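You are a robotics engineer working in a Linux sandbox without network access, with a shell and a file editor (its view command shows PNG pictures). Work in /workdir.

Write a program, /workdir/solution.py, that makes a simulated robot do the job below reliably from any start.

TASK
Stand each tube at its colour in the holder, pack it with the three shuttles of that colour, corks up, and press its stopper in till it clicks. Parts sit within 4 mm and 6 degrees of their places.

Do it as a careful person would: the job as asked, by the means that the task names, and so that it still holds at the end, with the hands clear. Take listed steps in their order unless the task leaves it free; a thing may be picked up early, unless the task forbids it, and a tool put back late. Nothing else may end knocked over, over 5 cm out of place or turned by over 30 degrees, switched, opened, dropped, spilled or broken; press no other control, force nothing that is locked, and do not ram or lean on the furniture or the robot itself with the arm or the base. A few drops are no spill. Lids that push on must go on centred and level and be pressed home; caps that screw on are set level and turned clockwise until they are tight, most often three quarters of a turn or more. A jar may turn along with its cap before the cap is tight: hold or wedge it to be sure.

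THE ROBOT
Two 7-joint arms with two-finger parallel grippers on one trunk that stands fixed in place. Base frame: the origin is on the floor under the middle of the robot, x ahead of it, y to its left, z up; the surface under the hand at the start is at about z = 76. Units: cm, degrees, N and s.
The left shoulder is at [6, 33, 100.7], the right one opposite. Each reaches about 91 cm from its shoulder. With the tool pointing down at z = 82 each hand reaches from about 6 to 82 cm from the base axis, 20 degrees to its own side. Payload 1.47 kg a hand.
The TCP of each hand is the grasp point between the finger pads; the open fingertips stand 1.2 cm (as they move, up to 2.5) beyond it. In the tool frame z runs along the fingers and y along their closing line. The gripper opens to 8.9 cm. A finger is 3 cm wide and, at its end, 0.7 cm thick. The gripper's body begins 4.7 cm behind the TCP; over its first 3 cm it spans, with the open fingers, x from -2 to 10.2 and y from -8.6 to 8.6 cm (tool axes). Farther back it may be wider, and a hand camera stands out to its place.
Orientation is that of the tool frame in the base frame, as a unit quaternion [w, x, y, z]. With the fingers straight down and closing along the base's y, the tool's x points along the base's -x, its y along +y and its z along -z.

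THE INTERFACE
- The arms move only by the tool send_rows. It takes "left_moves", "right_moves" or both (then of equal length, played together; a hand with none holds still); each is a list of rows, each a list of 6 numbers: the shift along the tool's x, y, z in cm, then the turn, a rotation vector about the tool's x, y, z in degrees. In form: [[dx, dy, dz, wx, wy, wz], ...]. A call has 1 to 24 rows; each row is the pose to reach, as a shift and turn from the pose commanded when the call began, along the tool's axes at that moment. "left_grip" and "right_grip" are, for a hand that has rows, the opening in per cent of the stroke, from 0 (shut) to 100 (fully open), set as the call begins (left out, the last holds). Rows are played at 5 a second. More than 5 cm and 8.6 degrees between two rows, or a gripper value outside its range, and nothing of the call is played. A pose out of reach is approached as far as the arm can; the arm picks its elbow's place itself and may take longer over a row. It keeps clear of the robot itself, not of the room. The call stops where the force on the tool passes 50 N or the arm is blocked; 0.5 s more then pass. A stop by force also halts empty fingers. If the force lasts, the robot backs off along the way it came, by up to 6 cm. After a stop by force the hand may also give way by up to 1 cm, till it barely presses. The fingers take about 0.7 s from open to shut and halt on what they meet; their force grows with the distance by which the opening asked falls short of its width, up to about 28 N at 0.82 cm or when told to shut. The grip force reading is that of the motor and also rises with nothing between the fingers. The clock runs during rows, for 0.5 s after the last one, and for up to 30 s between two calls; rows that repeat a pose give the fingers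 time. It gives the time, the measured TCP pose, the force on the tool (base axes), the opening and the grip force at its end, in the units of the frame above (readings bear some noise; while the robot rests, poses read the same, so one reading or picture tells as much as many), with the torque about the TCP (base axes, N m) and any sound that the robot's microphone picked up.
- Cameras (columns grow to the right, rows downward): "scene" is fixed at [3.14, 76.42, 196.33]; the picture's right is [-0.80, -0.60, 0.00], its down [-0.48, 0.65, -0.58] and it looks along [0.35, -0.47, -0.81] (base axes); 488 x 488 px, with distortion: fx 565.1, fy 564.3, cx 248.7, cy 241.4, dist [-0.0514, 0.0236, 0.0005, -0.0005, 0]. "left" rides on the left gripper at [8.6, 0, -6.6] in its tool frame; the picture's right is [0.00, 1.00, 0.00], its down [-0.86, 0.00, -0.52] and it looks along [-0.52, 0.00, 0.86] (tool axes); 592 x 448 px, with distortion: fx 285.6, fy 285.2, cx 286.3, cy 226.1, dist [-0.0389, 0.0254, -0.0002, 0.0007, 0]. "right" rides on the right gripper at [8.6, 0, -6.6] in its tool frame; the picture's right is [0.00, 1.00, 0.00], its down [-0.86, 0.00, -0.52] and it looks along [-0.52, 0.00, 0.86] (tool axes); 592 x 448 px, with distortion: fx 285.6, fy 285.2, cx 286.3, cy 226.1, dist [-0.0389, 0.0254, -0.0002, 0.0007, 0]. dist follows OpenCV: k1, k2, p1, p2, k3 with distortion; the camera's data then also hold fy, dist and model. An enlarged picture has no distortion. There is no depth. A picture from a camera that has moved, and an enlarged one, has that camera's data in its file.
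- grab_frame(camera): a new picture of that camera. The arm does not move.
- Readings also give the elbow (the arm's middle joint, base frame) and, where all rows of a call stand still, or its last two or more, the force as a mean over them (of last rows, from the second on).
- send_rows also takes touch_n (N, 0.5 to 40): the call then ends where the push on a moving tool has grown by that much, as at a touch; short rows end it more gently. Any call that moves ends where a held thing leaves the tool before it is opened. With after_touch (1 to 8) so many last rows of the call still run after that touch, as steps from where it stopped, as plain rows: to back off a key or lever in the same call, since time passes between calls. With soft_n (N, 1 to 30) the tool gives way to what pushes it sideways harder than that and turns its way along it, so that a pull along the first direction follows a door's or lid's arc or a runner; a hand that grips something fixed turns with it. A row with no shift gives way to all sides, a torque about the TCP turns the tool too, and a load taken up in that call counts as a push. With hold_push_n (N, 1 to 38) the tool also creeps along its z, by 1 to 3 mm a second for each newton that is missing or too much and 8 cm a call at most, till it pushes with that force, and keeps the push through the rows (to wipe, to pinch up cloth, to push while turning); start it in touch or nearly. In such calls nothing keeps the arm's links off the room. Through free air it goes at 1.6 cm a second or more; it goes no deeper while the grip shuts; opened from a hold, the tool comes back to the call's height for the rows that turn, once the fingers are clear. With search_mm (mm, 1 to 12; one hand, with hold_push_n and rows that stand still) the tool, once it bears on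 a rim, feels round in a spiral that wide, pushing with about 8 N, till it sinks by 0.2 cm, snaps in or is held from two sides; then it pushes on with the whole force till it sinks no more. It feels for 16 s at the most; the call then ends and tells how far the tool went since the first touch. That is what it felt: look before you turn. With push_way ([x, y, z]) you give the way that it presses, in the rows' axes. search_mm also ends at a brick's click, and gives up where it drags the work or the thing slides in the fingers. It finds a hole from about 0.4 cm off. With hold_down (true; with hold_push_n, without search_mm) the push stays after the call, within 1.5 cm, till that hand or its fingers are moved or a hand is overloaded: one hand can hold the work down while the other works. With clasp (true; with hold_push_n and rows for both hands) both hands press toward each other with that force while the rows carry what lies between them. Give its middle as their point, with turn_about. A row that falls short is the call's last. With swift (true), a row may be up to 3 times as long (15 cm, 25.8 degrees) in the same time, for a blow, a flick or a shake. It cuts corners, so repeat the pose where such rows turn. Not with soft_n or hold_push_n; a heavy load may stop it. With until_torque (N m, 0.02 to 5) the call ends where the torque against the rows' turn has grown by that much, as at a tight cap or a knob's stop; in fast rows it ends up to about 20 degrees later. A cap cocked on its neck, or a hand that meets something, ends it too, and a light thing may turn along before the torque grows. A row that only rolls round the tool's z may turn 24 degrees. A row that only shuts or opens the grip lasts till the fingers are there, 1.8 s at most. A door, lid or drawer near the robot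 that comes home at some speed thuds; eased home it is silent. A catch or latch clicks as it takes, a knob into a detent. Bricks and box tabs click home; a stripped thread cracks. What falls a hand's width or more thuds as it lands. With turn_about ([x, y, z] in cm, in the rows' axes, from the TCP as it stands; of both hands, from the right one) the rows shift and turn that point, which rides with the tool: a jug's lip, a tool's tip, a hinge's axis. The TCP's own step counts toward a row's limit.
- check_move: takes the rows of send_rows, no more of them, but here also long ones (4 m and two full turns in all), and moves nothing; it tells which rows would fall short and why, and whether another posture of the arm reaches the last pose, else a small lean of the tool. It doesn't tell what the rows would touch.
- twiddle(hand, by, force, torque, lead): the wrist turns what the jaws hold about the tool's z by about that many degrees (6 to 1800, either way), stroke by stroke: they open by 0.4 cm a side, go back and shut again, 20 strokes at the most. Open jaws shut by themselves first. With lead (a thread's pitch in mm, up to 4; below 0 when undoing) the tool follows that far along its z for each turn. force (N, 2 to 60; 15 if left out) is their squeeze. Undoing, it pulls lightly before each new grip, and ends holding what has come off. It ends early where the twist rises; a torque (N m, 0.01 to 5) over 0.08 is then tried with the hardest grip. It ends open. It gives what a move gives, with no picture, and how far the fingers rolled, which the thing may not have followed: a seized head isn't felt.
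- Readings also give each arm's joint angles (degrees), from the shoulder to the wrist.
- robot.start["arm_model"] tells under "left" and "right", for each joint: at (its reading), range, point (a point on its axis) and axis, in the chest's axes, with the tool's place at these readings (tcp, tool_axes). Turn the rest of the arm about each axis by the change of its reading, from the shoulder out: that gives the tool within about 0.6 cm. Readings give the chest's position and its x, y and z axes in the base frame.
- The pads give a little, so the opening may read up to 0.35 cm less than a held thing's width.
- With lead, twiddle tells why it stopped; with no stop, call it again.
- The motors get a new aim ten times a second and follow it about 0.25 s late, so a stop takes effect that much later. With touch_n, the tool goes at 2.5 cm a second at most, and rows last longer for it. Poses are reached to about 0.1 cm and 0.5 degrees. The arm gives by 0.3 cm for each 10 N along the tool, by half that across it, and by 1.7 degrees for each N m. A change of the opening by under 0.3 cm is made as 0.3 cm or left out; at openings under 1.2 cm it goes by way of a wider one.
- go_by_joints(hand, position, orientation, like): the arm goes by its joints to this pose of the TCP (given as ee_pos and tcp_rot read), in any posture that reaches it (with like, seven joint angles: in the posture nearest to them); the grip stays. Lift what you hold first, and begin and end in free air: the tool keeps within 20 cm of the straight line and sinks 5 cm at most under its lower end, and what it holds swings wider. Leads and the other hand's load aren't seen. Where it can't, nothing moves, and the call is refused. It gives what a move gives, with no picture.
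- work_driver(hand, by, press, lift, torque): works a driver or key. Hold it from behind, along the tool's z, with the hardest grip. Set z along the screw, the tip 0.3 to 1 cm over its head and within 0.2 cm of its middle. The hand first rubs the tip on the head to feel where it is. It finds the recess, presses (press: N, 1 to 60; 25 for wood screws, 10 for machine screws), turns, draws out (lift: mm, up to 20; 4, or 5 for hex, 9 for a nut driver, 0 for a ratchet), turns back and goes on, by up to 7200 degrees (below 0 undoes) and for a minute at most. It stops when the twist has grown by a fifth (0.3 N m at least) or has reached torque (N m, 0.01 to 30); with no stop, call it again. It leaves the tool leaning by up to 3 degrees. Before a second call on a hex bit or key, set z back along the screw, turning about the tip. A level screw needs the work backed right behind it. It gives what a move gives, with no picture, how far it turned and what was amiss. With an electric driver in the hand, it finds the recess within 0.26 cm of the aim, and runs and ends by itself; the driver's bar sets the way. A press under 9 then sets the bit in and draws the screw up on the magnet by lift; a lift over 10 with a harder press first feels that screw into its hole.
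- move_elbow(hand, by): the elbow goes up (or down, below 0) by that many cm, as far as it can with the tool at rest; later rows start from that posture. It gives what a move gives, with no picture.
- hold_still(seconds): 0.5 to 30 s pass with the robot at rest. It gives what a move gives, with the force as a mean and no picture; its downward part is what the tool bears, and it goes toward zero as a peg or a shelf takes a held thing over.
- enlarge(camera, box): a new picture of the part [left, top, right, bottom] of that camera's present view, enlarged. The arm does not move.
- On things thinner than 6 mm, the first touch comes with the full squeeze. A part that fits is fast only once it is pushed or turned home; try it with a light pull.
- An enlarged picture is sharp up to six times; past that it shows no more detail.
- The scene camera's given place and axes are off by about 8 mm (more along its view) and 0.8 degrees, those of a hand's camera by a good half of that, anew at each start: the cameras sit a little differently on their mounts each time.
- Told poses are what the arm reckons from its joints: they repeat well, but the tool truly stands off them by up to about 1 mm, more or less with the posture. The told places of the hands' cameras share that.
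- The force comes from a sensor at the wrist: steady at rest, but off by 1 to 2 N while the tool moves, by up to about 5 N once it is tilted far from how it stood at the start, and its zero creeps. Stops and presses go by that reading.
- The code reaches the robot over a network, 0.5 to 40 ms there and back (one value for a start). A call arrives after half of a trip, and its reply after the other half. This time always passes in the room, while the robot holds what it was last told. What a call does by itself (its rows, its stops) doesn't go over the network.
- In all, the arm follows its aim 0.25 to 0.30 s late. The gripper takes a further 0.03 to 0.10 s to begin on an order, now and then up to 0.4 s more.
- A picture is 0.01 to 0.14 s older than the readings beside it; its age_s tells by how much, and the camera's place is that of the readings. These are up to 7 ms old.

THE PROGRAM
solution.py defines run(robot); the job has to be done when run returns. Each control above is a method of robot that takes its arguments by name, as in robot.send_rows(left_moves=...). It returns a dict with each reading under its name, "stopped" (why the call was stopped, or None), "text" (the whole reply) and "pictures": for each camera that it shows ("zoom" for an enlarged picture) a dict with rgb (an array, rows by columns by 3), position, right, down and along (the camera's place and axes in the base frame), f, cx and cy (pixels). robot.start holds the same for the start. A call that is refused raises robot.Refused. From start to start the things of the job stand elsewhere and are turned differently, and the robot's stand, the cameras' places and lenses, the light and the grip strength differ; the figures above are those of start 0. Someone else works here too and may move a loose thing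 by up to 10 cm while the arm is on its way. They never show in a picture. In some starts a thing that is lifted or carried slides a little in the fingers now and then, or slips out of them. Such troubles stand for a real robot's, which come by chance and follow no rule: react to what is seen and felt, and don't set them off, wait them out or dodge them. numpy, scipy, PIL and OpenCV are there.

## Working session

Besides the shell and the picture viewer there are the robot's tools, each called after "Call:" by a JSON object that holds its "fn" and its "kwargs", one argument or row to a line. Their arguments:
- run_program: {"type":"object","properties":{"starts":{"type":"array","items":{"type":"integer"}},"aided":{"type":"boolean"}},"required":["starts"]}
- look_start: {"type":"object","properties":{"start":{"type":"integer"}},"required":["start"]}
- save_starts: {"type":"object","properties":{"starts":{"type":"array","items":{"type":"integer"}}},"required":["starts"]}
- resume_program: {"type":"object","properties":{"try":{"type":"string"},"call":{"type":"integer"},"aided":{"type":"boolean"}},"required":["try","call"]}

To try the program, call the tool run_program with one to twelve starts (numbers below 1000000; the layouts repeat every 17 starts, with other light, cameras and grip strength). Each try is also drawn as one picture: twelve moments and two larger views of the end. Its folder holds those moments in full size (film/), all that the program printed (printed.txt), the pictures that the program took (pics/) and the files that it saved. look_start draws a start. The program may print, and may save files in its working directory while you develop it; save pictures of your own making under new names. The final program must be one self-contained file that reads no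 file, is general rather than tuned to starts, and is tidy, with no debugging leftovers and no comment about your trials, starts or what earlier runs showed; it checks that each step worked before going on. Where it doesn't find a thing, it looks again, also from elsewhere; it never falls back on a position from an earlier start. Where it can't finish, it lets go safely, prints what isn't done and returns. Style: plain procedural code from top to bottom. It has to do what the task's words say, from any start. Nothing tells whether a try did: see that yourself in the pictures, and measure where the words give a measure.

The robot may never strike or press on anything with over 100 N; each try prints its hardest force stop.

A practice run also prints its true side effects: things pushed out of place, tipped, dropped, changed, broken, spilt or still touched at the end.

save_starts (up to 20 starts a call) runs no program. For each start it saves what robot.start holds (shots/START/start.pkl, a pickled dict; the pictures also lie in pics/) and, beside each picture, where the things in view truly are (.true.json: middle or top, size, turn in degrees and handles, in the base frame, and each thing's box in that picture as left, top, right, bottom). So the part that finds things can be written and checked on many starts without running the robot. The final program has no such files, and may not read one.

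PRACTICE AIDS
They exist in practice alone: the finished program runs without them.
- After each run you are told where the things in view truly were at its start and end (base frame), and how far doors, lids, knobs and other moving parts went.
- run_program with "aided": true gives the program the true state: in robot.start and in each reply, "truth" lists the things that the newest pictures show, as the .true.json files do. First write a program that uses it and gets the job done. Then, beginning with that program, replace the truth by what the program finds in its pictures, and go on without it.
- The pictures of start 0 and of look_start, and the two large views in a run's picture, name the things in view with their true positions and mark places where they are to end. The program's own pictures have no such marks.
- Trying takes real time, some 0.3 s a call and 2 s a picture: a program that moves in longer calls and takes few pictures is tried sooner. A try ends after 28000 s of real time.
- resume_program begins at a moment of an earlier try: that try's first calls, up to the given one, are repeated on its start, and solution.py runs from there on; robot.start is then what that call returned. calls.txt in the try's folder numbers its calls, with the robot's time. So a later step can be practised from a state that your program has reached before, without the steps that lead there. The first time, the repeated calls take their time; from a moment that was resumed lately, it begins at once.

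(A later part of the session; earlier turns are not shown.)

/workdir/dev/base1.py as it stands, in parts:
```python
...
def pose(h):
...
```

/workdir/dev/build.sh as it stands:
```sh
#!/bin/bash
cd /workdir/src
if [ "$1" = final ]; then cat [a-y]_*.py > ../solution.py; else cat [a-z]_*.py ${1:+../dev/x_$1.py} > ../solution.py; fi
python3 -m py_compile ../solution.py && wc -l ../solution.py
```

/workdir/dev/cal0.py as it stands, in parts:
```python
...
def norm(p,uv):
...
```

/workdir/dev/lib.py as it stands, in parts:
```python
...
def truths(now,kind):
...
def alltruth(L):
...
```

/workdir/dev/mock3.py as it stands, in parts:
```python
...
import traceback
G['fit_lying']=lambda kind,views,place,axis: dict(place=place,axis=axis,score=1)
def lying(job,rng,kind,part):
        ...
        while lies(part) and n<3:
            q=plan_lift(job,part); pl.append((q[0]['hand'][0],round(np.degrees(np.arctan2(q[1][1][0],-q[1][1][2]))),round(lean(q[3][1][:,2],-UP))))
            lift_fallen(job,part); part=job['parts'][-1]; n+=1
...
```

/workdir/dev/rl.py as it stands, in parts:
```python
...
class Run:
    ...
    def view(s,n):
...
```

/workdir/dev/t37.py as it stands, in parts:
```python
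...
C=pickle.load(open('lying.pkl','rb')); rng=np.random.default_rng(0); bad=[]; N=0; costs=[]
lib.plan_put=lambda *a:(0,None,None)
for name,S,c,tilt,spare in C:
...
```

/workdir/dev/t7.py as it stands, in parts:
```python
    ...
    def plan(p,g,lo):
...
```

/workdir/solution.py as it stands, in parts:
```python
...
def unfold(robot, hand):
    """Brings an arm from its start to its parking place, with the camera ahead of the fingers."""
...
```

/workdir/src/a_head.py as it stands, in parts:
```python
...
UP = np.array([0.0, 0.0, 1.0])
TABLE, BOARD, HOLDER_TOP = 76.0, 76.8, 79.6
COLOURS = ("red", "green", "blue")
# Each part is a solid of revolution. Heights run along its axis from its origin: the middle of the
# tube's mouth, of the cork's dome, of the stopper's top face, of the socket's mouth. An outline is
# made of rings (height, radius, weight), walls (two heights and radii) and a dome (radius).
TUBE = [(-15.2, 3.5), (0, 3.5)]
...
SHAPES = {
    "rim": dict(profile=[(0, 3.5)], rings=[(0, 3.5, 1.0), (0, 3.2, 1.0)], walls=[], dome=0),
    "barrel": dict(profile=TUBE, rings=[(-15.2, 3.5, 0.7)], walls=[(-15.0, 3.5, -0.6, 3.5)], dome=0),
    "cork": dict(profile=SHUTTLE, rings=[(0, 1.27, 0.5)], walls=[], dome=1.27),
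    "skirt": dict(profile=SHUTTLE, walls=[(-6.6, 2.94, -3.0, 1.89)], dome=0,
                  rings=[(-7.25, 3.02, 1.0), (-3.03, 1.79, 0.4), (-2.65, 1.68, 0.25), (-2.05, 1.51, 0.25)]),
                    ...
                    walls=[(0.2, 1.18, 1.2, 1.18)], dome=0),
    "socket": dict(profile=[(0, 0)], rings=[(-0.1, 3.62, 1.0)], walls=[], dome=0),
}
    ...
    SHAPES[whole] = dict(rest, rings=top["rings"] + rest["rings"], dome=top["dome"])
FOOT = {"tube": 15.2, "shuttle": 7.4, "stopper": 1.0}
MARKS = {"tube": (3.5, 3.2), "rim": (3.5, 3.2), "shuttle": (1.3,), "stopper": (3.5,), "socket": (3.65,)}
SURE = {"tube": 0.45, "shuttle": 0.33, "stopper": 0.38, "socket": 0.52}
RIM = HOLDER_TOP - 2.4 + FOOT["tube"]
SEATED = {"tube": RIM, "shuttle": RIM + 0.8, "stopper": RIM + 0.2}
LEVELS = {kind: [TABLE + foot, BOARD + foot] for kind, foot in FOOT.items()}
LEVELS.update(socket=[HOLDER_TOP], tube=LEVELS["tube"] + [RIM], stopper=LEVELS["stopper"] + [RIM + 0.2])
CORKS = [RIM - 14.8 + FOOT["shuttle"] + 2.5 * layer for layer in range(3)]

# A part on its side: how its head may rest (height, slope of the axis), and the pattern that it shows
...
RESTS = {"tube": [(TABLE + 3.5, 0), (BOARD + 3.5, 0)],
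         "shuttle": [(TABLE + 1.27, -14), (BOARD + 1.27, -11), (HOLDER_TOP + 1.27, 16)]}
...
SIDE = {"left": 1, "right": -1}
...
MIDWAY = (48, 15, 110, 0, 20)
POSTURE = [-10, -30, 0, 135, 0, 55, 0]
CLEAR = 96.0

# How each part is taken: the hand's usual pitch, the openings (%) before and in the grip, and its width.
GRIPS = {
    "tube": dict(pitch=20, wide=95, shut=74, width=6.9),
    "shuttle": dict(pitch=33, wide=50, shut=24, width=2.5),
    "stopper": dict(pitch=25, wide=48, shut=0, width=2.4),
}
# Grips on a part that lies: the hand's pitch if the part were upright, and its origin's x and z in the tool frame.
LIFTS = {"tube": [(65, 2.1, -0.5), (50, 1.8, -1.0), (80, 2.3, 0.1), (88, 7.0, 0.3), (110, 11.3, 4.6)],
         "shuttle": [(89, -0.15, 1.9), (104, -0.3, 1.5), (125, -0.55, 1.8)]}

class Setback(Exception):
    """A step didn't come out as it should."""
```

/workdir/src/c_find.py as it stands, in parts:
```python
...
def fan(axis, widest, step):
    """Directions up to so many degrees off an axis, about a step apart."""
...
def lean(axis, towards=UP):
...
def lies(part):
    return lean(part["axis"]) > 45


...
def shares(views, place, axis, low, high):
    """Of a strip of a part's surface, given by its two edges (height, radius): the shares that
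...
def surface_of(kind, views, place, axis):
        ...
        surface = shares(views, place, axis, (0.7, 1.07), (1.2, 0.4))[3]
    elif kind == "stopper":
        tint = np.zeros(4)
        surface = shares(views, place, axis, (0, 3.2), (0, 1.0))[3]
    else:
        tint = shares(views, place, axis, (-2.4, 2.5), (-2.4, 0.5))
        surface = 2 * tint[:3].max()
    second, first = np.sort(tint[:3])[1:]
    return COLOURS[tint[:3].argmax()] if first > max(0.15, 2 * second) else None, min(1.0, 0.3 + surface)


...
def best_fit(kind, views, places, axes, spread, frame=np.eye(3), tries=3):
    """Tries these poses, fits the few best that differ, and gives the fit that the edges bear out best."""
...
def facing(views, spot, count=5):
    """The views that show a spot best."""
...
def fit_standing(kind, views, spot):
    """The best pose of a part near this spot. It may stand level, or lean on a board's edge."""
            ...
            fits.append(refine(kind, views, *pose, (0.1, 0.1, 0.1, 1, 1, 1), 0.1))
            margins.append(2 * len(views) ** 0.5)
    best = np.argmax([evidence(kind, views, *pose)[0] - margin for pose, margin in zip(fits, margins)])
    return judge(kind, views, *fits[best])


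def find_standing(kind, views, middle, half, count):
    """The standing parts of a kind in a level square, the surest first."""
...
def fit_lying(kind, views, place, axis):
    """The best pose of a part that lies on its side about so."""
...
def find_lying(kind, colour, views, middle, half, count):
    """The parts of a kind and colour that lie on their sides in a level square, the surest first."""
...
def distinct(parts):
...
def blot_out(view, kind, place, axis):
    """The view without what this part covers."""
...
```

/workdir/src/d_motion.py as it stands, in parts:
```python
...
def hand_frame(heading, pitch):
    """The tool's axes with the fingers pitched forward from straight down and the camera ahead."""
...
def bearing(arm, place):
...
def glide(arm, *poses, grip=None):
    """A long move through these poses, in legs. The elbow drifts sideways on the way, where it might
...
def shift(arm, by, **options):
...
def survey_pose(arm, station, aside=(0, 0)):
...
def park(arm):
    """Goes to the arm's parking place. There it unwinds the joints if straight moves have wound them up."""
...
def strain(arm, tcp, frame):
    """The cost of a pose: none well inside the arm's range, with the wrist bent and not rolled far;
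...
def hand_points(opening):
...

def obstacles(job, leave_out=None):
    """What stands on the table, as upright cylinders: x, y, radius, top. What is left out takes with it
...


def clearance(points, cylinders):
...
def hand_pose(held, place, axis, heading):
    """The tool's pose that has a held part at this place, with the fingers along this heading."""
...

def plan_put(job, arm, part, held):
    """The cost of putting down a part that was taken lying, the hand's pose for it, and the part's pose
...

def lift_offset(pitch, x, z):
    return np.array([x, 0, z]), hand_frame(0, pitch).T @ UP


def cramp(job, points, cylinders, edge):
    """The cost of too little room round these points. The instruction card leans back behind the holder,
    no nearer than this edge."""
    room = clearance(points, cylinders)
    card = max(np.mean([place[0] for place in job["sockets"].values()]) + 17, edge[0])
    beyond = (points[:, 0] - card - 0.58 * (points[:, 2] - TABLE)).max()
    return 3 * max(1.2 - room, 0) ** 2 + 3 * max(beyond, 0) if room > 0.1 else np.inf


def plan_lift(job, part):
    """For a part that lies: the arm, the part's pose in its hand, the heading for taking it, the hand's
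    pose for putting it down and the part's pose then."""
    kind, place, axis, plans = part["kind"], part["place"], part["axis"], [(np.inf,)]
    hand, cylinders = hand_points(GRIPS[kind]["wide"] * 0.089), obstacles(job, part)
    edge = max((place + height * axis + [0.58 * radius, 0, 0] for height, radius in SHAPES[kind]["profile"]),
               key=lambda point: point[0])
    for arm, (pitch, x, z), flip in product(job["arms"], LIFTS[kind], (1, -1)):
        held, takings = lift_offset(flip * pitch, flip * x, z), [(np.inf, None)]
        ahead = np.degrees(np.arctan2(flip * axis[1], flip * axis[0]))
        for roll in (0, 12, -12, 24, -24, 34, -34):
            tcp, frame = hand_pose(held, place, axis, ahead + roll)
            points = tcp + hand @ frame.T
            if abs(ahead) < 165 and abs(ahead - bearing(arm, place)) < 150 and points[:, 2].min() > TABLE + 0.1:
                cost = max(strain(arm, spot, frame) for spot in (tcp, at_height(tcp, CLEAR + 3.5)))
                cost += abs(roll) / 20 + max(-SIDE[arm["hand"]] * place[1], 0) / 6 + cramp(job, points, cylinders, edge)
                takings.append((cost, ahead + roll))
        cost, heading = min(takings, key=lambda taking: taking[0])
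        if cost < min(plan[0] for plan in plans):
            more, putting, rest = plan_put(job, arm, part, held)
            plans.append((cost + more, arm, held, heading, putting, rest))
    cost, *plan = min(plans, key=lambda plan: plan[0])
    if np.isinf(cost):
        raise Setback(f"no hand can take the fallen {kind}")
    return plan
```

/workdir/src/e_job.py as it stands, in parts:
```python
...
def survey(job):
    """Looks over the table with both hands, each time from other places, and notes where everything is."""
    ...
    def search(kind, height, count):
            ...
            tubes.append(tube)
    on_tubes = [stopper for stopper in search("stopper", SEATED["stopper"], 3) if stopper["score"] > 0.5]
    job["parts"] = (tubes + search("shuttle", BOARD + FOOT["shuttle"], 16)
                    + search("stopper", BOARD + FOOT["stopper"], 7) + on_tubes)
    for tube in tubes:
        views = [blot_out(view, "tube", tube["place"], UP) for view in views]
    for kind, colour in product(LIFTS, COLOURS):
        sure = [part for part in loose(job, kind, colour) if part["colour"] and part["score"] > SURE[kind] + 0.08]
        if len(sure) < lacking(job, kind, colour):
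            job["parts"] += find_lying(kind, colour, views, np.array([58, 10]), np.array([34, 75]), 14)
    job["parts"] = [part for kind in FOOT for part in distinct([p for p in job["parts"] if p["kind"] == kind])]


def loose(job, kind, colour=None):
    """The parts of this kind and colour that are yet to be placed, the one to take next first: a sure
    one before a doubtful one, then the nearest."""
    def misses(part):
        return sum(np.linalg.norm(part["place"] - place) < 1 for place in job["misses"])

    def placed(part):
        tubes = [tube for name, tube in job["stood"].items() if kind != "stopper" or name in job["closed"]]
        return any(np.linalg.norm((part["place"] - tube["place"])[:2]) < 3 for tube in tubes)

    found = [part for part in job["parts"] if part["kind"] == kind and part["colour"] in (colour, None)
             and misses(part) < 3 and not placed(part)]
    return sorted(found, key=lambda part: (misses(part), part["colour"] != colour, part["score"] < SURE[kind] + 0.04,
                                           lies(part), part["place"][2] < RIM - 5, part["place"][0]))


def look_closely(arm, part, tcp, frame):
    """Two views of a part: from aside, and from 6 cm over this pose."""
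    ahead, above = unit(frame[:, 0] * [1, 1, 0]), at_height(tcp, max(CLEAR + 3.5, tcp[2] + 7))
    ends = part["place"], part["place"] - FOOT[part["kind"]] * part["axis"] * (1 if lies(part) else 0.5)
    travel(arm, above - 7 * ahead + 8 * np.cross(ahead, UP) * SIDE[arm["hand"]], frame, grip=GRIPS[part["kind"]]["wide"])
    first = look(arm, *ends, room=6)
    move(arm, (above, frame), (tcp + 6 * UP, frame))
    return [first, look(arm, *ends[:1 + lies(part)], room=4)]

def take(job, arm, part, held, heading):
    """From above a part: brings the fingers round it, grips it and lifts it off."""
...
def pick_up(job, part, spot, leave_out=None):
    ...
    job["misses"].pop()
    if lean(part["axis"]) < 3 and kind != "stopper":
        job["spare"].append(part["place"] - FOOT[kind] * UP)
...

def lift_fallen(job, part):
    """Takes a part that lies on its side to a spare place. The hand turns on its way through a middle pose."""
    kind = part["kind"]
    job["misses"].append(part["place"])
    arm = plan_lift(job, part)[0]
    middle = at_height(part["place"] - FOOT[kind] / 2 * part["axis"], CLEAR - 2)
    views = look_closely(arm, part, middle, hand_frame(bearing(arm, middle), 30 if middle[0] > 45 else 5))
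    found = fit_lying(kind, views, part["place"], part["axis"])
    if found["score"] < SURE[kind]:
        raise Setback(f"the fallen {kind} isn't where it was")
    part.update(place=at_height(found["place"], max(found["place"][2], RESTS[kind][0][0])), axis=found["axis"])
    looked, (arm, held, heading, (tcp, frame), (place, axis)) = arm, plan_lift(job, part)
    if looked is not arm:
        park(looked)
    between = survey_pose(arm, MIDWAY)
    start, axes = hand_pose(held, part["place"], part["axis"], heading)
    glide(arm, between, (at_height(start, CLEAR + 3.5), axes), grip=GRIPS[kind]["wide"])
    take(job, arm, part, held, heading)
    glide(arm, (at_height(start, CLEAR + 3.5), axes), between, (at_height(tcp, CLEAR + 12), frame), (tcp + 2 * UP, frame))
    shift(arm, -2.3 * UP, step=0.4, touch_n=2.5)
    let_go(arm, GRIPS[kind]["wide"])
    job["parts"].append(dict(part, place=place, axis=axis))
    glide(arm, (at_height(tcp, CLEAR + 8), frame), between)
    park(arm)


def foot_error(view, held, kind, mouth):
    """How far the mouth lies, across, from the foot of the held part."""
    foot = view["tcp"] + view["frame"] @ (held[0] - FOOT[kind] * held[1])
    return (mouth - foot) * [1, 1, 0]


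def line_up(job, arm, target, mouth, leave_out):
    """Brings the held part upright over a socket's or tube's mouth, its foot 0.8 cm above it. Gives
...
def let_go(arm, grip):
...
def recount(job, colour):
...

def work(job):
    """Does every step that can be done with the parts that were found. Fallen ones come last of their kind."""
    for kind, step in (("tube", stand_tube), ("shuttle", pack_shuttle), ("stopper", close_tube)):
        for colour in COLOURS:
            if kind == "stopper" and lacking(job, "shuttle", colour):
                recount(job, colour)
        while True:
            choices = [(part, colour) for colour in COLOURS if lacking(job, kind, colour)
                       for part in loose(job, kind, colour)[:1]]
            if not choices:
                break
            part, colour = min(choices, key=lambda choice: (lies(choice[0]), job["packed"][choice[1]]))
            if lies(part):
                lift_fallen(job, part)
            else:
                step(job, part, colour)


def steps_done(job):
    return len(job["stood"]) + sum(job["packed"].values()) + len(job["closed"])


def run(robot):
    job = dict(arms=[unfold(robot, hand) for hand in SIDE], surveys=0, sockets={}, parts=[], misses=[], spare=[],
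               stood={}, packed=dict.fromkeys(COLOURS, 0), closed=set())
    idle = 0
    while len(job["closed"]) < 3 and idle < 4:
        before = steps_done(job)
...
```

```bash
cd /workdir; python3 - <<'E'
def sub(p,pairs):
    s=open(p).read()
    for a,b in pairs:
        assert s.count(a)==1,(p,a,s.count(a))
        s=s.replace(a,b)
    open(p,'w').write(s)
sub('src/a_head.py',[
('''    "socket": dict(profile=[(0, 0)]''','''    "upturned": dict(profile=[(-1.7, 1.18), (-0.21, 1.18), (-0.2, 3.5), (0, 3.5), (0.01, 3.17), (0.8, 3.03)],
                     rings=[(0, 3.5, 1.0), (0.82, 3.03, 1.0)], walls=[], dome=0),
    "socket": dict(profile=[(0, 0)]'''),
('''# tube's mouth, of the cork's dome, of the stopper's top face, of the socket's mouth. An outline is
# made of rings (height, radius, weight), walls (two heights and radii) and a dome (radius).''',
'''# tube's mouth, of the cork's dome, of the stopper's flange, of the socket's mouth. An outline is made
# of rings (height, radius, weight), walls (two heights and radii) and a dome (radius). A stopper that
# lies on its knob counts as a kind of its own, "upturned".'''),
('"stopper": 1.0}\n','"stopper": 1.0, "upturned": 1.7}\n'),
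('"stopper": (3.5,), "socket": (3.65,)}','"stopper": (3.5,), "upturned": (3.5,),\n         "socket": (3.65,)}'),
('"stopper": 0.38, "socket"','"stopper": 0.38, "upturned": 0.45, "socket"'),
('''LEVELS = {kind: [TABLE + foot, BOARD + foot] for kind, foot in FOOT.items()}
LEVELS.update(socket=[HOLDER_TOP], tube=LEVELS["tube"] + [RIM], stopper=LEVELS["stopper"] + [RIM + 0.2])
CORKS = [RIM - 14.8 + FOOT["shuttle"] + 2.5 * layer for layer in range(3)]
''','''NESTING = 2.5
STACKED = {"tube": RIM, "shuttle": BOARD + FOOT["shuttle"] + NESTING, "stopper": RIM + 0.2, "upturned": RIM + 0.2}
LEVELS = {kind: [TABLE + foot, BOARD + foot, STACKED[kind]] for kind, foot in FOOT.items()}
LEVELS["socket"] = [HOLDER_TOP]
CORKS = [RIM - 14.8 + FOOT["shuttle"] + NESTING * layer for layer in range(3)]
'''),
('''# How each part is taken: the hand's usual pitch, the openings (%) before and in the grip, and its width.
GRIPS = {
    "tube": dict(pitch=20, wide=95, shut=74, width=6.9),
    "shuttle": dict(pitch=33, wide=50, shut=24, width=2.5),
    "stopper": dict(pitch=25, wide=48, shut=0, width=2.4),
}''','''# How each part is taken: the hand's usual pitch, the openings (%) round it as it stands, round it as it
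# lies and in the grip, and its width.
GRIPS = {
    "tube": dict(pitch=20, wide=95, snug=95, shut=74, width=6.9),
    "shuttle": dict(pitch=33, wide=50, snug=40, shut=24, width=2.5),
    "stopper": dict(pitch=25, wide=48, shut=0, width=2.4),
    "upturned": dict(wide=95, snug=95, shut=74, width=6.9),
}'''),
('''         "shuttle": [(89, -0.15, 1.9), (104, -0.3, 1.5), (125, -0.55, 1.8)]}''',
'''         "shuttle": [(89, -0.15, 1.9), (75, 0.3, 2.0), (104, -0.3, 2.1), (120, -0.55, 1.9), (132, -0.7, 1.9)],
         "upturned": [(60, -0.6, 1.1)]}'''),
])
sub('src/c_find.py',[
('''    return lean(part["axis"]) > 45''','''    return lean(part["axis"]) > 45 or part["kind"] == "upturned"'''),
('''    elif kind == "stopper":
        tint = np.zeros(4)
        surface = shares(views, place, axis, (0, 3.2), (0, 1.0))[3]
    else:
        tint = shares(views, place, axis, (-2.4, 2.5), (-2.4, 0.5))
        surface = 2 * tint[:3].max()
''','''    elif kind == "socket":
        tint = shares(views, place, axis, (-2.4, 2.5), (-2.4, 0.5))
        surface = 2 * tint[:3].max()
    else:
        tint = np.zeros(4)
        surface = shares(views, place, axis, (0, 3.2), (0, 1.0))[3]
'''),
('''            margins.append(2 * len(views) ** 0.5)
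''','''            margins.append(2 * len(views) ** 0.5)
    if kind == "upturned":
        places = spot + box_points((-0.9, -0.9, -0.4), (0.9, 0.9, 0), 0.4)
        fits.append(best_fit(kind, views, places[:, None], fan(UP, 36, 9), (0.3, 0.3, 0.3, 5, 5, 5)))
        margins.append(2 * len(views) ** 0.5)
'''),
])
E
cd dev; cat > t40.py <<'E'
from rl import *
import lib
lib.SURE['upturned']=0.2
for name,firsts in eval(sys.argv[1]):
  r=Run(name); ns=[n for n,l in r.shots.items() if 'survey' in l['stack']]
  for k in firsts:
    g=ns[10*k:][:10]; Vs=[r.view(n) for n in g]; T=alltruth([r.shots[n] for n in g]); o=[]; t0=time.time()
    S=truths(T,'stopper')
    F=find_standing('upturned',Vs,np.array([62,5,78.2]),np.array([28,64]),6)
    for t in truths(T,'tube'):
        if t['tilt']<3 and t['centre'][2]>84.6: spot=t['p']+0.5*UP; F.append(fit_standing('upturned',facing(Vs,spot),spot))
    for f in F:
        st=[u for u in S if np.linalg.norm(u['p']-f['place'])<2.5]; up=fit_standing('stopper',facing(Vs,f['place']),f['place'])
        o.append(f"{'T%d'%st[0]['tilt'] if st else '-'} z{f['place'][2]:.0f} l{lean(f['axis']):.0f} s{f['score']:.2f}/{up['score']:.2f}")
    print(name[-3:],g[0],[u['tilt'] for u in S if u['tilt']>90],' | '.join(o),'%.0fs'%(time.time()-t0),flush=True)
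E
python3 t40.py "[('020_start166',[1,2,3,5,6,7]),('020_start167',[0,4,5])]" & python3 t40.py "[('019_start160',[0,4,5,6,7,8]),('020_start163',[0,4]),('020_start165',[0,5])]"; wait
```

```text
160 3 [] T0 z78 l1 s0.62/0.69 | T0 z78 l0 s0.60/0.69 | T0 z78 l0 s0.57/0.73 | - z78 l27 s0.33/0.22 | - z78 l36 s0.26/0.19 | - z78 l0 s0.25/0.23 11s
166 23 [180] T180 z78 l0 s0.65/0.45 | T0 z78 l0 s0.58/0.74 | T13 z78 l10 s0.53/0.65 | - z78 l18 s0.30/0.22 | - z78 l36 s0.28/0.22 | - z78 l0 s0.28/0.23 | - z92 l8 s0.35/0.31 12s
160 157 [] T0 z78 l7 s0.62/0.70 | T0 z78 l0 s0.56/0.67 | - z78 l36 s0.30/0.26 | - z78 l36 s0.30/0.21 | - z78 l0 s0.25/0.24 | - z92 l7 s0.24/0.19 | - z93 l17 s0.42/0.32 | - z92 l11 s0.40/0.27 13s
166 42 [180] T180 z78 l8 s0.65/0.46 | T0 z78 l0 s0.58/0.72 | T13 z78 l10 s0.54/0.70 | - z78 l36 s0.35/0.36 | - z78 l27 s0.34/0.20 | - z78 l35 s0.30/0.21 | - z92 l7 s0.38/0.23 | - z92 l7 s0.41/0.34 13s
160 188 [144] T0 z78 l0 s0.57/0.73 | T144 z78 l36 s0.52/0.29 | - z78 l27 s0.34/0.23 | - z78 l36 s0.27/0.21 | - z78 l18 s0.26/0.21 | - z93 l7 s0.39/0.26 | - z93 l0 s0.42/0.34 | T0 z93 l2 s0.52/0.63 14s
166 54 [180] T180 z78 l0 s0.63/0.47 | T0 z78 l0 s0.58/0.71 | T13 z78 l0 s0.46/0.70 | - z78 l27 s0.33/0.19 | - z78 l9 s0.31/0.27 | - z78 l27 s0.30/0.21 | - z92 l9 s0.35/0.28 | - z92 l7 s0.45/0.28 13s
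166 119 [180] T180 z78 l8 s0.65/0.46 | T0 z78 l0 s0.59/0.70 | T13 z78 l9 s0.54/0.70 | - z78 l37 s0.29/0.21 | - z78 l9 s0.29/0.20 | - z78 l0 s0.24/0.30 | - z92 l6 s0.42/0.25 | - z92 l7 s0.54/0.48 12s
160 205 [144] T144 z78 l35 s0.56/0.22 | - z78 l27 s0.33/0.22 | - z78 l36 s0.27/0.18 | - z78 l0 s0.24/0.23 | - z78 l36 s0.23/0.18 | T0 z93 l0 s0.48/0.63 | - z92 l9 s0.44/0.36 | T0 z93 l0 s0.51/0.58 14s
160 215 [144] T144 z78 l35 s0.43/0.18 | - z78 l18 s0.31/0.23 | - z78 l36 s0.30/0.22 | - z78 l0 s0.26/0.25 | - z78 l36 s0.22/0.18 | T0 z93 l1 s0.55/0.67 | - z93 l11 s0.51/0.35 | T0 z93 l4 s0.49/0.57 13s
166 132 [180] T180 z78 l0 s0.64/0.47 | T0 z78 l0 s0.58/0.72 | T13 z78 l0 s0.48/0.71 | - z78 l9 s0.30/0.19 | - z78 l9 s0.30/0.28 | - z78 l0 s0.24/0.20 | - z92 l3 s0.37/0.28 | - z92 l6 s0.57/0.35 14s
160 225 [144] T144 z78 l35 s0.54/0.29 | - z78 l36 s0.32/0.21 | - z78 l27 s0.27/0.21 | - z78 l36 s0.26/0.20 | - z78 l0 s0.24/0.26 | T0 z93 l0 s0.43/0.71 | - z93 l0 s0.41/0.33 | T0 z93 l0 s0.50/0.61 14s
166 144 [180] T180 z78 l0 s0.66/0.47 | T0 z78 l8 s0.57/0.74 | T13 z78 l10 s0.54/0.69 | - z78 l18 s0.29/0.21 | - z78 l35 s0.29/0.22 | - z78 l36 s0.24/0.19 | - z93 l8 s0.34/0.31 | - z92 l8 s0.48/0.41 14s
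167 3 [] T0 z78 l0 s0.57/0.75 | T0 z78 l0 s0.57/0.64 | T0 z78 l18 s0.53/0.65 | - z78 l27 s0.25/0.24 | - z78 l0 s0.24/0.17 9s
163 3 [] T0 z78 l0 s0.61/0.64 | T0 z78 l5 s0.57/0.70 | T0 z78 l6 s0.53/0.78 | - z78 l0 s0.23/0.19 | - z78 l0 s0.21/0.19 11s
163 127 [] T0 z78 l0 s0.62/0.69 | T0 z78 l0 s0.60/0.74 | T0 z78 l0 s0.60/0.69 | - z78 l18 s0.31/0.20 | - z78 l18 s0.28/0.23 | - z92 l8 s0.30/0.24 | - z92 l11 s0.35/0.29 | - z92 l7 s0.36/0.26 14s
167 161 [] T0 z78 l8 s0.65/0.72 | - z78 l27 s0.27/0.23 | - z78 l36 s0.26/0.20 | - z78 l36 s0.24/0.20 | - z78 l0 s0.22/0.21 | - z78 l0 s0.21/0.23 | - z93 l0 s0.45/0.39 | T28 z93 l28 s0.49/0.53 | T0 z93 l0 s0.50/0.69 15s
165 3 [] T0 z78 l0 s0.55/0.71 | T12 z78 l0 s0.55/0.79 | T0 z78 l0 s0.53/0.70 | - z78 l27 s0.32/0.26 | - z78 l18 s0.28/0.16 | - z78 l0 s0.24/0.19 11s
167 178 [] - z78 l0 s0.25/0.23 | - z78 l36 s0.25/0.18 | - z78 l0 s0.24/0.18 | - z78 l36 s0.22/0.26 | - z78 l0 s0.21/0.28 | T0 z93 l0 s0.53/0.64 | T26 z93 l26 s0.57/0.48 | T0 z93 l0 s0.52/0.69 15s
165 176 [] T0 z78 l0 s0.60/0.73 | T0 z78 l0 s0.40/0.61 | - z78 l28 s0.30/0.21 | - z78 l1 s0.24/0.20 | - z78 l0 s0.24/0.28 | - z78 l36 s0.21/0.14 | - z92 l4 s0.47/0.37 | - z92 l9 s0.60/0.43 | T0 z93 l0 s0.57/0.68 16s
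```

```bash
cd /workdir; python3 - <<'E'
def sub(p,pairs):
    s=open(p).read()
    for a,b in pairs:
        assert s.count(a)==1,(p,a,s.count(a))
        s=s.replace(a,b)
    open(p,'w').write(s)
sub('src/a_head.py',[
('''STACKED = {"tube": RIM, "shuttle": BOARD + FOOT["shuttle"] + NESTING, "stopper": RIM + 0.2, "upturned": RIM + 0.2}
LEVELS = {kind: [TABLE + foot, BOARD + foot, STACKED[kind]] for kind, foot in FOOT.items()}
LEVELS["socket"] = [HOLDER_TOP]
''','''STACKED = BOARD + FOOT["shuttle"] + NESTING
LEVELS = {kind: [TABLE + foot, BOARD + foot] for kind, foot in FOOT.items()}
LEVELS.update(socket=[HOLDER_TOP], tube=LEVELS["tube"] + [RIM], shuttle=LEVELS["shuttle"] + [STACKED],
              stopper=LEVELS["stopper"] + [SEATED["stopper"]])
'''),
('"upturned": 0.45','"upturned": 0.4'),
])
p='src/d_motion.py'; s=open(p).read()
s=s[:s.index('def plan_put(')]+'''def lift_offset(pitch, x, z):
    return np.array([x, 0, z]), hand_frame(0, pitch).T @ UP


def cramp(job, points, cylinders, edge):
    """The cost of too little room round these points. The instruction card leans back behind the holder,
    no nearer than this edge."""
    room = clearance(points, cylinders)
    card = max(np.mean([place[0] for place in job["sockets"].values()]) + 17, edge[0])
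    beyond = (points[:, 0] - card - 0.58 * (points[:, 2] - TABLE)).max()
    return 3 * max(1.2 - room, 0) ** 2 + 3 * max(beyond, 0) if room > 0.1 else np.inf


def plan_put(job, arm, part, held):
    """The cost of putting down a part that was taken lying, the hand's pose for it, and the part then.
    It is stood up if the grip allows, else laid so that the usual grip will."""
    kind, cylinders, best = part["kind"], obstacles(job, part), (np.inf, None, None)
    hand, usual = hand_points(GRIPS[kind]["wide"] * 0.089), lift_offset(*LIFTS[kind][0])
    tilts = (0, 16) if lean(held[1], usual[1]) < 1 else (0, 16, 90 - RESTS[kind][0][1])
    for spot, tilt, swing in product(job["spare"], tilts, SWINGS):
        laid, azimuth = tilt > 45, bearing(arm, spot) + swing
        heading = azimuth - 180 * np.sign(swing) * (laid and held[1][0] < 0)
        axis = -hand_frame(azimuth, -tilt)[:, 2]
        sinks = min(height * axis[2] - radius * np.hypot(*axis[:2]) for height, radius in SHAPES[kind]["profile"])
        place = at_height(spot + FOOT[kind] / 2 * axis, spot[2] - sinks)
        poses = [hand_pose(held, place, axis, heading)] + [hand_pose(usual, place, axis, azimuth)] * laid
        cost = tilt / 11 + (max(lean(poses[0][1][:, 2], -UP) - 70, 0) / 7) ** 2
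        cost += sum(strain(arm, tcp, frame) + strain(arm, at_height(tcp, CLEAR + 12), frame) for tcp, frame in poses)
        if cost < best[0] and abs(heading) < 165 and clearance(spot[None], cylinders) > (FOOT[kind] if laid else 5):
            points = np.concatenate([tcp + hand @ frame.T for tcp, frame in poses])
            cost += cramp(job, points, cylinders, spot) + 2 * max(BOARD + 3 - points[:, 2].min(), 0) ** 2 * (not laid)
            if not laid:
                place, axis = place + FOOT[kind] * (UP - axis) * [1, 1, 0], UP
            if cost < best[0]:
                best = cost, poses[0], dict(part, place=place, axis=axis)
    return best


def plan_tip(job, arm, part, held):
    """The same for an upturned stopper: it is let go just over the board, turned so far that it tips over."""
    hand, cylinders, plans = hand_points(GRIPS["upturned"]["wide"] * 0.089), obstacles(job, part), [(np.inf,) * 3]
    for spot, swing in product(job["spare"], SWINGS):
        frame = hand_frame(bearing(arm, spot) + swing, -55 * np.sign(held[1][0]))
        tcp = spot + (0.8 - (hand @ frame.T)[:, 2].min()) * UP
        cost = strain(arm, tcp, frame) + strain(arm, at_height(tcp, CLEAR + 12), frame)
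        if clearance(spot[None], cylinders) > 7:
            plans.append((cost + cramp(job, tcp + hand @ frame.T, cylinders, spot), (tcp, frame),
                          dict(part, kind="stopper", place=spot + FOOT["stopper"] * UP, axis=UP)))
    return min(plans, key=lambda plan: plan[0])


def plan_lift(job, part):
    """For a part that lies: the arm, the part's pose in its hand, the heading for taking it, the hand's
    pose for putting it down and the part then. After a miss the choice is shuffled."""
    kind, place, axis, plans = part["kind"], part["place"], part["axis"], [(np.inf,)]
    hand, cylinders = hand_points(GRIPS[kind]["snug"] * 0.089), obstacles(job, part)
    edge = max((place + height * axis + [0.58 * radius, 0, 0] for height, radius in SHAPES[kind]["profile"]),
               key=lambda point: point[0])
    missed = misses(job, part) - 1
    shuffle = np.random.default_rng(missed)
    for arm, (pitch, x, z), flip in product(job["arms"], LIFTS[kind], (1, -1)):
        held, takings = lift_offset(flip * pitch, flip * x, z), [(np.inf, None)]
        ahead = np.degrees(np.arctan2(flip * axis[1], flip * axis[0]))
        for roll in range(-168, 181, 12) if kind == "upturned" else range(-36, 37, 12):
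            tcp, frame = hand_pose(held, place, axis, ahead + roll)
            points = tcp + hand @ frame.T
            if frame[1, 1] < 0.96 and points[:, 2].min() > TABLE + 0.1:
                cost = max(strain(arm, spot, frame) for spot in (tcp, at_height(tcp, CLEAR + 3.5)))
                cost += 3 * abs(frame[2, 1]) + max(-SIDE[arm["hand"]] * place[1], 0) / 6 + 5 * missed * shuffle.random()
                takings.append((cost + cramp(job, points, cylinders, edge), ahead + roll))
        cost, heading = min(takings, key=lambda taking: taking[0])
        if cost < min(plan[0] for plan in plans):
            more, putting, put = (plan_tip if kind == "upturned" else plan_put)(job, arm, part, held)
            plans.append((cost + more, arm, held, heading, putting, put))
    cost, *plan = min(plans, key=lambda plan: plan[0])
    if np.isinf(cost):
        raise Setback(f"no hand can take the fallen {kind}")
    return plan
'''
s=s.replace('''def obstacles(job''','''def misses(job, part):
    """How often the part at this place was tried."""
    return sum(np.linalg.norm(part["place"] - place) < 1 for place in job["misses"])


def obstacles(job''')
open(p,'w').write(s)
sub('src/a_head.py',[('''CLEAR = 96.0
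''','''CLEAR = 96.0
SWINGS = (35, -35, 60, -60, 90, -90)
''')])
p='src/e_job.py'; s=open(p).read()
a=s.index('    on_tubes = [stopper'); b=s.index('def look_closely(')
s=s[:a]+'''    job["parts"] = (tubes + search("shuttle", BOARD + FOOT["shuttle"], 16)
                    + search("stopper", BOARD + FOOT["stopper"], 7))
    for tube in job["stood"].values():
        stopper = fit_standing("stopper", facing(views, tube["place"]), tube["place"] + 0.5 * UP)
        job["parts"] += [stopper] * (stopper["score"] > 0.47)
    for tube in tubes:
        views = [blot_out(view, "tube", tube["place"], UP) for view in views]

    def short(kind, colour, needed):
        return sum(not doubtful(part, colour, 0.12) for part in loose(job, kind, colour)) < needed

    for kind, colour in product(RESTS, COLOURS):
        if short(kind, colour, lacking(job, kind, colour)):
            job["parts"] += find_lying(kind, colour, views, np.array([58, 10]), np.array([34, 75]), 14)
    if any(short("shuttle", colour, lacking(job, "shuttle", colour)) for colour in COLOURS):
        job["parts"] += search("shuttle", STACKED, 5)
    if short("stopper", None, 3 - len(job["closed"])):
        job["parts"] += search("upturned", BOARD + 1.4, 6)
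    job["parts"] = [part for kinds in (["tube"], ["shuttle"], ["stopper", "upturned"])
                    for part in distinct([part for part in job["parts"] if part["kind"] in kinds])]


def doubtful(part, colour, margin=0.04):
    return (part["colour"] != colour or part["score"] < SURE[part["kind"]] + margin
            or part["kind"] == "shuttle" and 17 < lean(part["axis"]) < 45)


def loose(job, kind, colour):
    """The parts of this kind that may be of this colour and are yet to be placed."""
    done = [tube["place"] for name, tube in job["stood"].items() if kind != "stopper" or name in job["closed"]]
    return [part for part in job["parts"] if part["kind"] == kind and part["colour"] in (colour, None)
            and misses(job, part) < 3 and all(np.linalg.norm((part["place"] - place)[:2]) > 3 for place in done)]


'''+s[b:]
a=s.index('def work('); b=s.index('def steps_done(')
s=s[:a]+'''def work(job):
    """Does every step that can be done with the parts that were found. Of each kind it takes the untried
    and sure ones first, standing before fallen ones, and those on top of others before the nearest."""
    def rank(choice):
        part, colour = choice
        return (misses(job, part), doubtful(part, None if part["kind"] == "stopper" else colour), lies(part),
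                part["place"][2] < STACKED - 1, job["packed"][colour], part["place"][0])

    for kind, step in (("tube", stand_tube), ("shuttle", pack_shuttle), ("stopper", close_tube)):
        for colour in COLOURS:
            if kind == "stopper" and lacking(job, "shuttle", colour):
                recount(job, colour)
        while True:
            choices = [(part, colour) for colour in COLOURS if lacking(job, kind, colour)
                       for part in loose(job, kind, colour) + loose(job, "upturned", None) * (kind == "stopper")]
            if not choices:
                break
            part, colour = min(choices, key=rank)
            if lies(part):
                lift_fallen(job, part)
            else:
                step(job, part, colour)


'''+s[b:]
a=s.index('def lift_fallen('); b=s.index('def foot_error(')
s=s[:a]+'''def lift_fallen(job, part):
    """Takes a part that lies to a spare place. The hand turns on its way through a middle pose."""
    kind = part["kind"]
    job["misses"].append(part["place"])
    arm = plan_lift(job, part)[0]
    middle = at_height(part["place"] - FOOT[kind] / 2 * part["axis"], CLEAR - 2)
    views = look_closely(arm, part, middle, hand_frame(bearing(arm, middle), 30 if middle[0] > 45 else 5))
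    if kind == "upturned":
        found = distinct([fit_standing(either, views, part["place"]) for either in (kind, "stopper")])[0]
    else:
        found = fit_lying(kind, views, part["place"], part["axis"])
        found["place"][2] = max(found["place"][2], RESTS[kind][0][0])
    if found["score"] < SURE[kind] or found["kind"] != kind:
        raise Setback(f"the fallen {kind} isn't where it was")
    part.update(place=found["place"], axis=found["axis"])
    job["misses"][-1] = part["place"]
    looked, (arm, held, heading, (tcp, frame), put) = arm, plan_lift(job, part)
    if looked is not arm:
        park(looked)
    between = survey_pose(arm, MIDWAY)
    start, axes = hand_pose(held, part["place"], part["axis"], heading)
    glide(arm, between, (at_height(start, CLEAR + 3.5), axes), grip=GRIPS[kind]["snug"])
    take(job, arm, part, held, heading)
    glide(arm, (at_height(start, CLEAR + 3.5), axes), between, (at_height(tcp, CLEAR + 12), frame))
    glide(arm, (tcp + 2 * UP, frame))
    shift(arm, -2.3 * UP, step=0.4, touch_n=2.5)
    let_go(arm, GRIPS[kind]["wide"])
    job["parts"].append(put)
    glide(arm, (at_height(tcp, CLEAR + 8), frame), between)
    park(arm)


'''+s[b:]
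s=s.replace('''    if lean(part["axis"]) < 3 and kind != "stopper":''','''    if lean(part["axis"]) < 3 and kind != "stopper" and part["place"][2] < BOARD + FOOT[kind] + 1:''')
s=s.replace("idle < 4","idle < 7")
open(p,'w').write(s)
E
cd dev; sed -i 's/lib.plan_put=lambda \*a:(0,None,None)/lib.plan_put=lambda *a:(0,None,None); lib.misses=lambda *a:1/' t37.py; sed -i "s/q=plan_lift(job,part); pl/job['misses'].append(part['place']); q=plan_lift(job,part); job['misses'].pop(); pl/; s/dict(place=place,axis=axis,score=1)/dict(kind=kind,place=place,axis=axis,score=1)/" mock3.py
python3 t37.py & python3 mock3.py shuttle "[1]" v; wait
```

```text
0 [ 45. -33.  77.] -145 [('r', 75, 59)] j6 16 lim 128 ey 41 ez 121 unw 2 2s []
1 [ 65. -10.  77.] 130 [('r', -104, 0), ('r', 75, 59)] j6 26 lim 120 ey 39 ez 116 unw 2 6s []
2 [ 72. -22.  77.] -148 [('r', 75, 59)] j6 15 lim 140 ey 39 ez 113 unw 2 2s []
138 12
('150', array([65., 10.]), 230, np.float64(1.8))
('154', array([73., -7.]), 116, np.float64(1.4))
('154', array([73., -7.]), 122, np.float64(1.4))
('154', array([65., -8.]), 141, np.float64(3.0))
('154', array([68., -7.]), 82, np.float64(1.4))
('155', array([ 74., -15.]), 163, np.float64(4.4))
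('155', array([ 78., -18.]), 287, np.float64(8.9))
('155', array([ 78., -12.]), 83, np.float64(7.4))
('155', array([57., -5.]), 33, np.float64(2.8))
('162', array([78.,  3.]), 24, np.float64(12.3))
('162', array([77., -0.]), 304, np.float64(14.9))
('162', array([78.,  3.]), 24, np.float64(12.3))
3 [44.  2. 77.] 81 [('l', 75, 59)] j6 23 lim 112 ey 42 ez 115 unw 2 3s []
4 [ 43. -30.  77.] -110 [('r', 75, 59)] j6 33 lim 117 ey 40 ez 117 unw 2 3s []
5 [ 55. -23.  77.] -165 [('r', -104, 0), ('r', 75, 75)] j6 26 lim 126 ey 42 ez 110 unw 2 6s []
6 [ 40. -15.  77.] 15 [('r', 75, 59)] j6 33 lim 102 ey 43 ez 111 unw 2 3s []
7 [ 39. -17.  77.] 177 [('r', -104, 0), ('r', 75, 59)] j6 26 lim 124 ey 41 ez 119 unw 2 6s []
8 [ 40. -20.  77.] -132 [('r', -104, 0), ('r', 75, 59)] j6 26 lim 115 ey 41 ez 113 unw 2 9s []
9 [ 67. -21.  77.] -56 [('r', 89, 73)] j6 28 lim 127 ey 38 ez 112 unw 2 2s []
10 [ 67. -13.  77.] -175 [('r', -89, 15), ('r', 75, 59)] j6 26 lim 116 ey 39 ez 115 unw 2 5s []
11 [54. -7. 77.] 61 [('r', -132, 28), ('r', 75, 59)] j6 11 lim 125 ey 42 ez 115 unw 2 8s []
12 [ 67. -34.  77.] -55 [('r', 120, 16), ('r', 75, 59)] j6 20 lim 120 ey 39 ez 117 unw 2 6s []
13 [41. -9. 77.] 54 [('r', 89, 73)] j6 29 lim 131 ey 42 ez 115 unw 2 3s []
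14 [51. -5. 77.] 51 [('l', -104, 0), ('l', 75, 59)] j6 26 lim 108 ey 41 ez 113 unw 2 6s []
15 [41. -8. 77.] 0 [('r', 104, 0), ('r', 75, 59)] j6 26 lim 119 ey 44 ez 115 unw 2 6s []
16 [ 60. -22.  77.] -177 [('r', -104, 0), ('r', 75, 59)] j6 26 lim 121 ey 41 ez 117 unw 2 5s []
Counter({(2, True): 10, (1, True): 7})
```

```bash
cd /workdir; python3 - <<'E'
def sub(p,pairs):
    s=open(p).read()
    for a,b in pairs:
        assert s.count(a)==1,(p,a,s.count(a))
        s=s.replace(a,b)
    open(p,'w').write(s)
sub('src/a_head.py',[("[(89, -0.15, 1.9), (75, 0.3, 2.0),","[(75, 0.3, 2.0), (89, -0.15, 1.9),")])
sub('src/e_job.py',[
('''def doubtful(part, colour, margin=0.04):
    return (part["colour"] != colour or part["score"] < SURE[part["kind"]] + margin
''','''def doubtful(part, margin=0.04):
    return (part["score"] < SURE[part["kind"]] + margin or part["kind"] in RESTS and part["colour"] is None
'''),
("doubtful(part, colour, 0.12)","doubtful(part, 0.12)"),
('''        return (misses(job, part), doubtful(part, None if part["kind"] == "stopper" else colour), lies(part),
                part["place"][2] < STACKED - 1, job["packed"][colour], part["place"][0])''',
'''        return (misses(job, part), doubtful(part), lies(part), part["place"][2] < STACKED - 1,
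                job["packed"][colour], part["place"][0])'''),
])
E
cat > dev/state.py <<'E'
# builds solution.py that takes up the job state of tries at their end (chosen by the holder's place)
from rl import *
import re,subprocess
S=[]
for name in sys.argv[1:]:
    r=Run(name); txt=open(r.dir+'/printed.txt').read(); so={t['name']:t['p'].round(2).tolist() for t in truths(r.start,'socket')}
    packed=dict.fromkeys(COLOURS,3); stood=list(COLOURS); closed=set(COLOURS)
    for c,st,n in re.findall(r"the (\w+) tube (stands|isn't) in the holder, holds (\d)",txt):
        packed[c]=int(n); closed.discard(c)
        if st!='stands': stood.remove(c)
    spare=[(u['p']-FOOT[k]*UP).round(2).tolist() for k in('tube','shuttle') for u in truths(r.start,k) if u['tilt']<3 and (k=='tube' or packed[[c for c in COLOURS if c in u['name']][0]]>0)]
    S.append(dict(so=so,packed=packed,stood=stood,closed=closed,spare=spare)); print(name,open(r.dir+'/calls.txt').read().split('\n')[-2],packed,stood,closed)
open('x_state.py','w').write('''
_S = %r
def _run(robot):
    job = dict(arms=[unfold(robot, hand) for hand in SIDE], surveys=0, parts=[], misses=[])
    H = [t for t in robot.start["truth"] if "holder" in t["name"]][0]["centre"]
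    s = min(_S, key=lambda s: np.linalg.norm(np.array(s["so"]["blue"][:2]) - H[:2]))
    job.update(sockets={c: np.array(p) for c, p in s["so"].items()}, spare=[at_height(p, BOARD) for p in s["spare"]], packed=s["packed"], closed=s["closed"])
    job["stood"] = {c: dict(kind="tube", colour=c, place=at_height(job["sockets"][c], RIM), axis=UP, score=0.7) for c in s["stood"]}
    idle = 0
    while len(job["closed"]) < 3 and idle < 3:
        before = steps_done(job)
        try:
            clear_hands(job); survey(job); work(job)
        except (Setback, robot.Refused) as setback: print("setback:", setback)
        idle = 0 if steps_done(job) > before else idle + 1
    clear_hands(job); print(steps_done(job))
'''%S)
subprocess.run(['./build.sh','state'])
E
cd dev; python3 state.py 020_start166 019_start160 020_start167 020_start162 020_start163
```

```text
1381 ../solution.py
020_start166 779 1196.4 s move_elbow {'red': 3, 'green': 0, 'blue': 2} ['red', 'blue'] set()
019_start160 1155 1686.8 s send_rows {'red': 3, 'green': 3, 'blue': 3} ['red', 'green', 'blue'] {'red', 'green'}
020_start167 988 1426.6 s move_elbow {'red': 3, 'green': 3, 'blue': 3} ['red', 'green', 'blue'] {'red', 'green'}
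020_start162 760 1153.6 s send_rows {'red': 3, 'green': 2, 'blue': 2} ['red', 'green', 'blue'] set()
020_start163 898 1354.9 s send_rows {'red': 3, 'green': 2, 'blue': 2} ['red', 'green', 'blue'] set()
```

Call:
{"fn": "resume_program", "kwargs": {
  "try": "019_start160",
  "call": 1155,
  "aided": true
}}

```text
start 160: the program ran to its end; ended at 1737 s after 46 calls; force stops 0; side effects: none; picture: runs/021_start160/film.png
truly, at the start (base frame, cm): tube holder middle [57.8, -5.7, 77.8], turned -44.0 degrees; short green tube middle [63.2, 16.8, 84.4], turned -92.0 degrees; green-band shuttle middle [55.2, -26.7, 81.1], turned 90.0 degrees; green-band shuttle middle [63.0, -42.3, 81.1], turned 90.0 degrees; green-band shuttle middle [70.8, -34.5, 81.1], turned 90.0 degrees; short blue tube middle [64.0, 35.7, 84.4], turned -92.0 degrees; blue-band shuttle middle [55.2, -34.5, 81.1], turned 90.0 degrees; blue-band shuttle middle [63.0, -26.7, 81.1], turned 90.0 degrees; blue-band shuttle middle [72.7, -43.0, 81.1], turned 24.0 degrees; short red tube middle [63.6, 26.2, 84.4], turned -92.0 degrees; red-band shuttle middle [55.2, -42.3, 81.1], turned 90.0 degrees; red-band shuttle middle [63.0, -34.5, 81.1], turned 90.0 degrees; red-band shuttle middle [74.0, -26.1, 81.1], turned -100.0 degrees; white tube stopper middle [55.3, 36.1, 78.0], turned 88.0 degrees; white tube stopper middle [51.7, 24.5, 78.0], turned -1.0 degrees; white tube stopper middle [52.1, 14.9, 78.0], turned 163.0 degrees
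truly, at the end (base frame, cm): tube holder middle [57.8, -5.7, 77.8], turned -44.0 degrees; short green tube middle [50.9, 0.9, 84.8], turned -110.0 degrees; short blue tube middle [57.9, -5.7, 84.8], turned -132.0 degrees; blue-band shuttle middle [57.9, -5.8, 86.9], turned 62.0 degrees; short red tube middle [64.6, -12.4, 84.8], turned 108.0 degrees; white tube stopper middle [50.9, 0.9, 92.9], turned 9.0 degrees; white tube stopper middle [49.6, -7.7, 77.9], turned -59.0 degrees; white tube stopper middle [64.6, -12.4, 92.9], turned 111.0 degrees; shuttle board middle [63.0, -34.5, 76.4], turned -90.0 degrees; tube board middle [59.3, 26.4, 76.4], turned -92.0 degrees
               ~~~~~~~~~~^~~~~~~~~~~~~~~~~~~~~~~~~~~
TypeError: can't multiply sequence by non-int of type 'numpy.bool'

[]
```

Call:
{"fn": "resume_program", "kwargs": {
  "try": "020_start167",
  "call": 988,
  "aided": true
}}

```text
start 167: the program ran to its end; ended at 1554 s after 91 calls; force stops 0; side effects: none; picture: runs/022_start167/film.png
truly, at the start (base frame, cm): tube holder middle [56.5, 9.8, 77.8], turned 122.0 degrees; short green tube middle [59.3, 32.6, 84.4], turned -88.0 degrees; green-band shuttle middle [51.2, -12.2, 81.1], turned 93.0 degrees; green-band shuttle middle [59.9, -32.7, 80.9], turned 8.0 degrees; green-band shuttle middle [67.1, -19.3, 81.1], turned 93.0 degrees; short blue tube middle [57.4, 54.9, 84.4], turned 49.0 degrees; blue-band shuttle middle [51.5, -20.0, 81.1], turned 93.0 degrees; blue-band shuttle middle [59.0, -11.8, 81.1], turned 93.0 degrees; blue-band shuttle middle [71.4, -28.9, 80.9], turned -43.0 degrees; short red tube middle [58.9, 42.1, 84.4], turned -88.0 degrees; red-band shuttle middle [51.9, -27.8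, 81.1], turned 93.0 degrees; red-band shuttle middle [59.3, -19.6, 81.1], turned 93.0 degrees; red-band shuttle middle [66.7, -11.5, 81.1], turned 93.0 degrees; white tube stopper middle [46.2, 52.8, 78.0], turned 40.0 degrees; white tube stopper middle [50.2, 41.8, 78.0], turned 92.0 degrees; white tube stopper middle [47.8, 30.9, 78.0], turned 10.0 degrees
truly, at the end (base frame, cm): tube holder middle [56.5, 9.8, 77.8], turned 122.0 degrees; short green tube middle [61.6, 1.7, 84.8], turned -37.0 degrees; short blue tube middle [56.5, 9.8, 84.8], turned 2.0 degrees; short red tube middle [51.5, 17.9, 84.8], turned -140.0 degrees; white tube stopper middle [51.5, 17.9, 92.9], turned -16.0 degrees; white tube stopper middle [61.6, 1.7, 92.9], turned 16.0 degrees; white tube stopper middle [56.5, 9.8, 92.9], turned -49.0 degrees; tube board middle [54.6, 42.0, 76.4], turned -88.0 degrees; shuttle board middle [59.3, -19.6, 76.4], turned -87.0 degrees
15
[]
```

```bash
cd /workdir; ls -t runs | head -2; for d in $(ls -t runs | head -2); do grep -v "^ *<tube\|setback:\|clear_hands\|pick_up\|calibrate" runs/$d/out.txt | cut -c1-170 | head -50; done
```

```text
022_start167
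021_start160
[14 t1442 p2] >> survey
[46 t1471 p12] world 32.4s {'green': array([61.53,  1.74, 79.6 ]), 'blue': array([56.5,  9.8, 79.6]), 'red': array([51.47, 17.86, 79.6 ])} 
      <stopper None [51.57 17.8  92.62] lean 0.0 s0.67> 
      <stopper None [61.68  1.58 92.6 ] lean 0.0 s0.66> 
      <stopper None [56.25  9.75 93.16] lean 18.7 s0.53>
[46 t1471 p12] >> close_tube <stopper None [56.25  9.75 93.16] lean 18.7 s0.53> blue
[46 t1471 p12] plan_grip -> [left, [-1.33  0.    2.85] p25.0 r0.0, -24.83]
[54 t1510 p14] find_standing stopper -> [<stopper None [56.05  9.86 93.28] lean 26.2 s0.69>]
[65 t1523 p17] fit_held stopper -> [[-1.33  0.08  2.86] p25.2 r0.2, 0.53]
[67 t1525 p18] fit_held stopper -> [[-1.36  0.08  2.86] p25.4 r0.3, 0.58]
[68 t1527 p18] line_up rim -> [56.61  9.7  92.4 ]
[69 t1528 p18] lower_in rim -> [56.61  9.7  92.4 ]
[75 t1534 p18] ['heard: snap']
[81 t1540 p19] find_standing stopper -> [<stopper None [56.62  9.69 92.61] lean 0.0 s0.73>]
[14 t1704 p2] >> survey
[46 t1737 p12] Traceback (most recent call last):
  File "solution.py", line 1362, in run
    try: _run(_Proxy(robot))
         ~~~~^^^^^^^^^^^^^^^
  File "solution.py", line 1378, in _run
                      ~~~~~~^^^^^
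  File "solution.py", line 1347, in _w
    r = g(*a, **k)
  File "solution.py", line 993, in survey
    job["parts"] += [stopper] * (stopper["score"] > 0.47)
                    ~~~~~~~~~~^~~~~~~~~~~~~~~~~~~~~~~~~~~
TypeError: can't multiply sequence by non-int of type 'numpy.bool'
```

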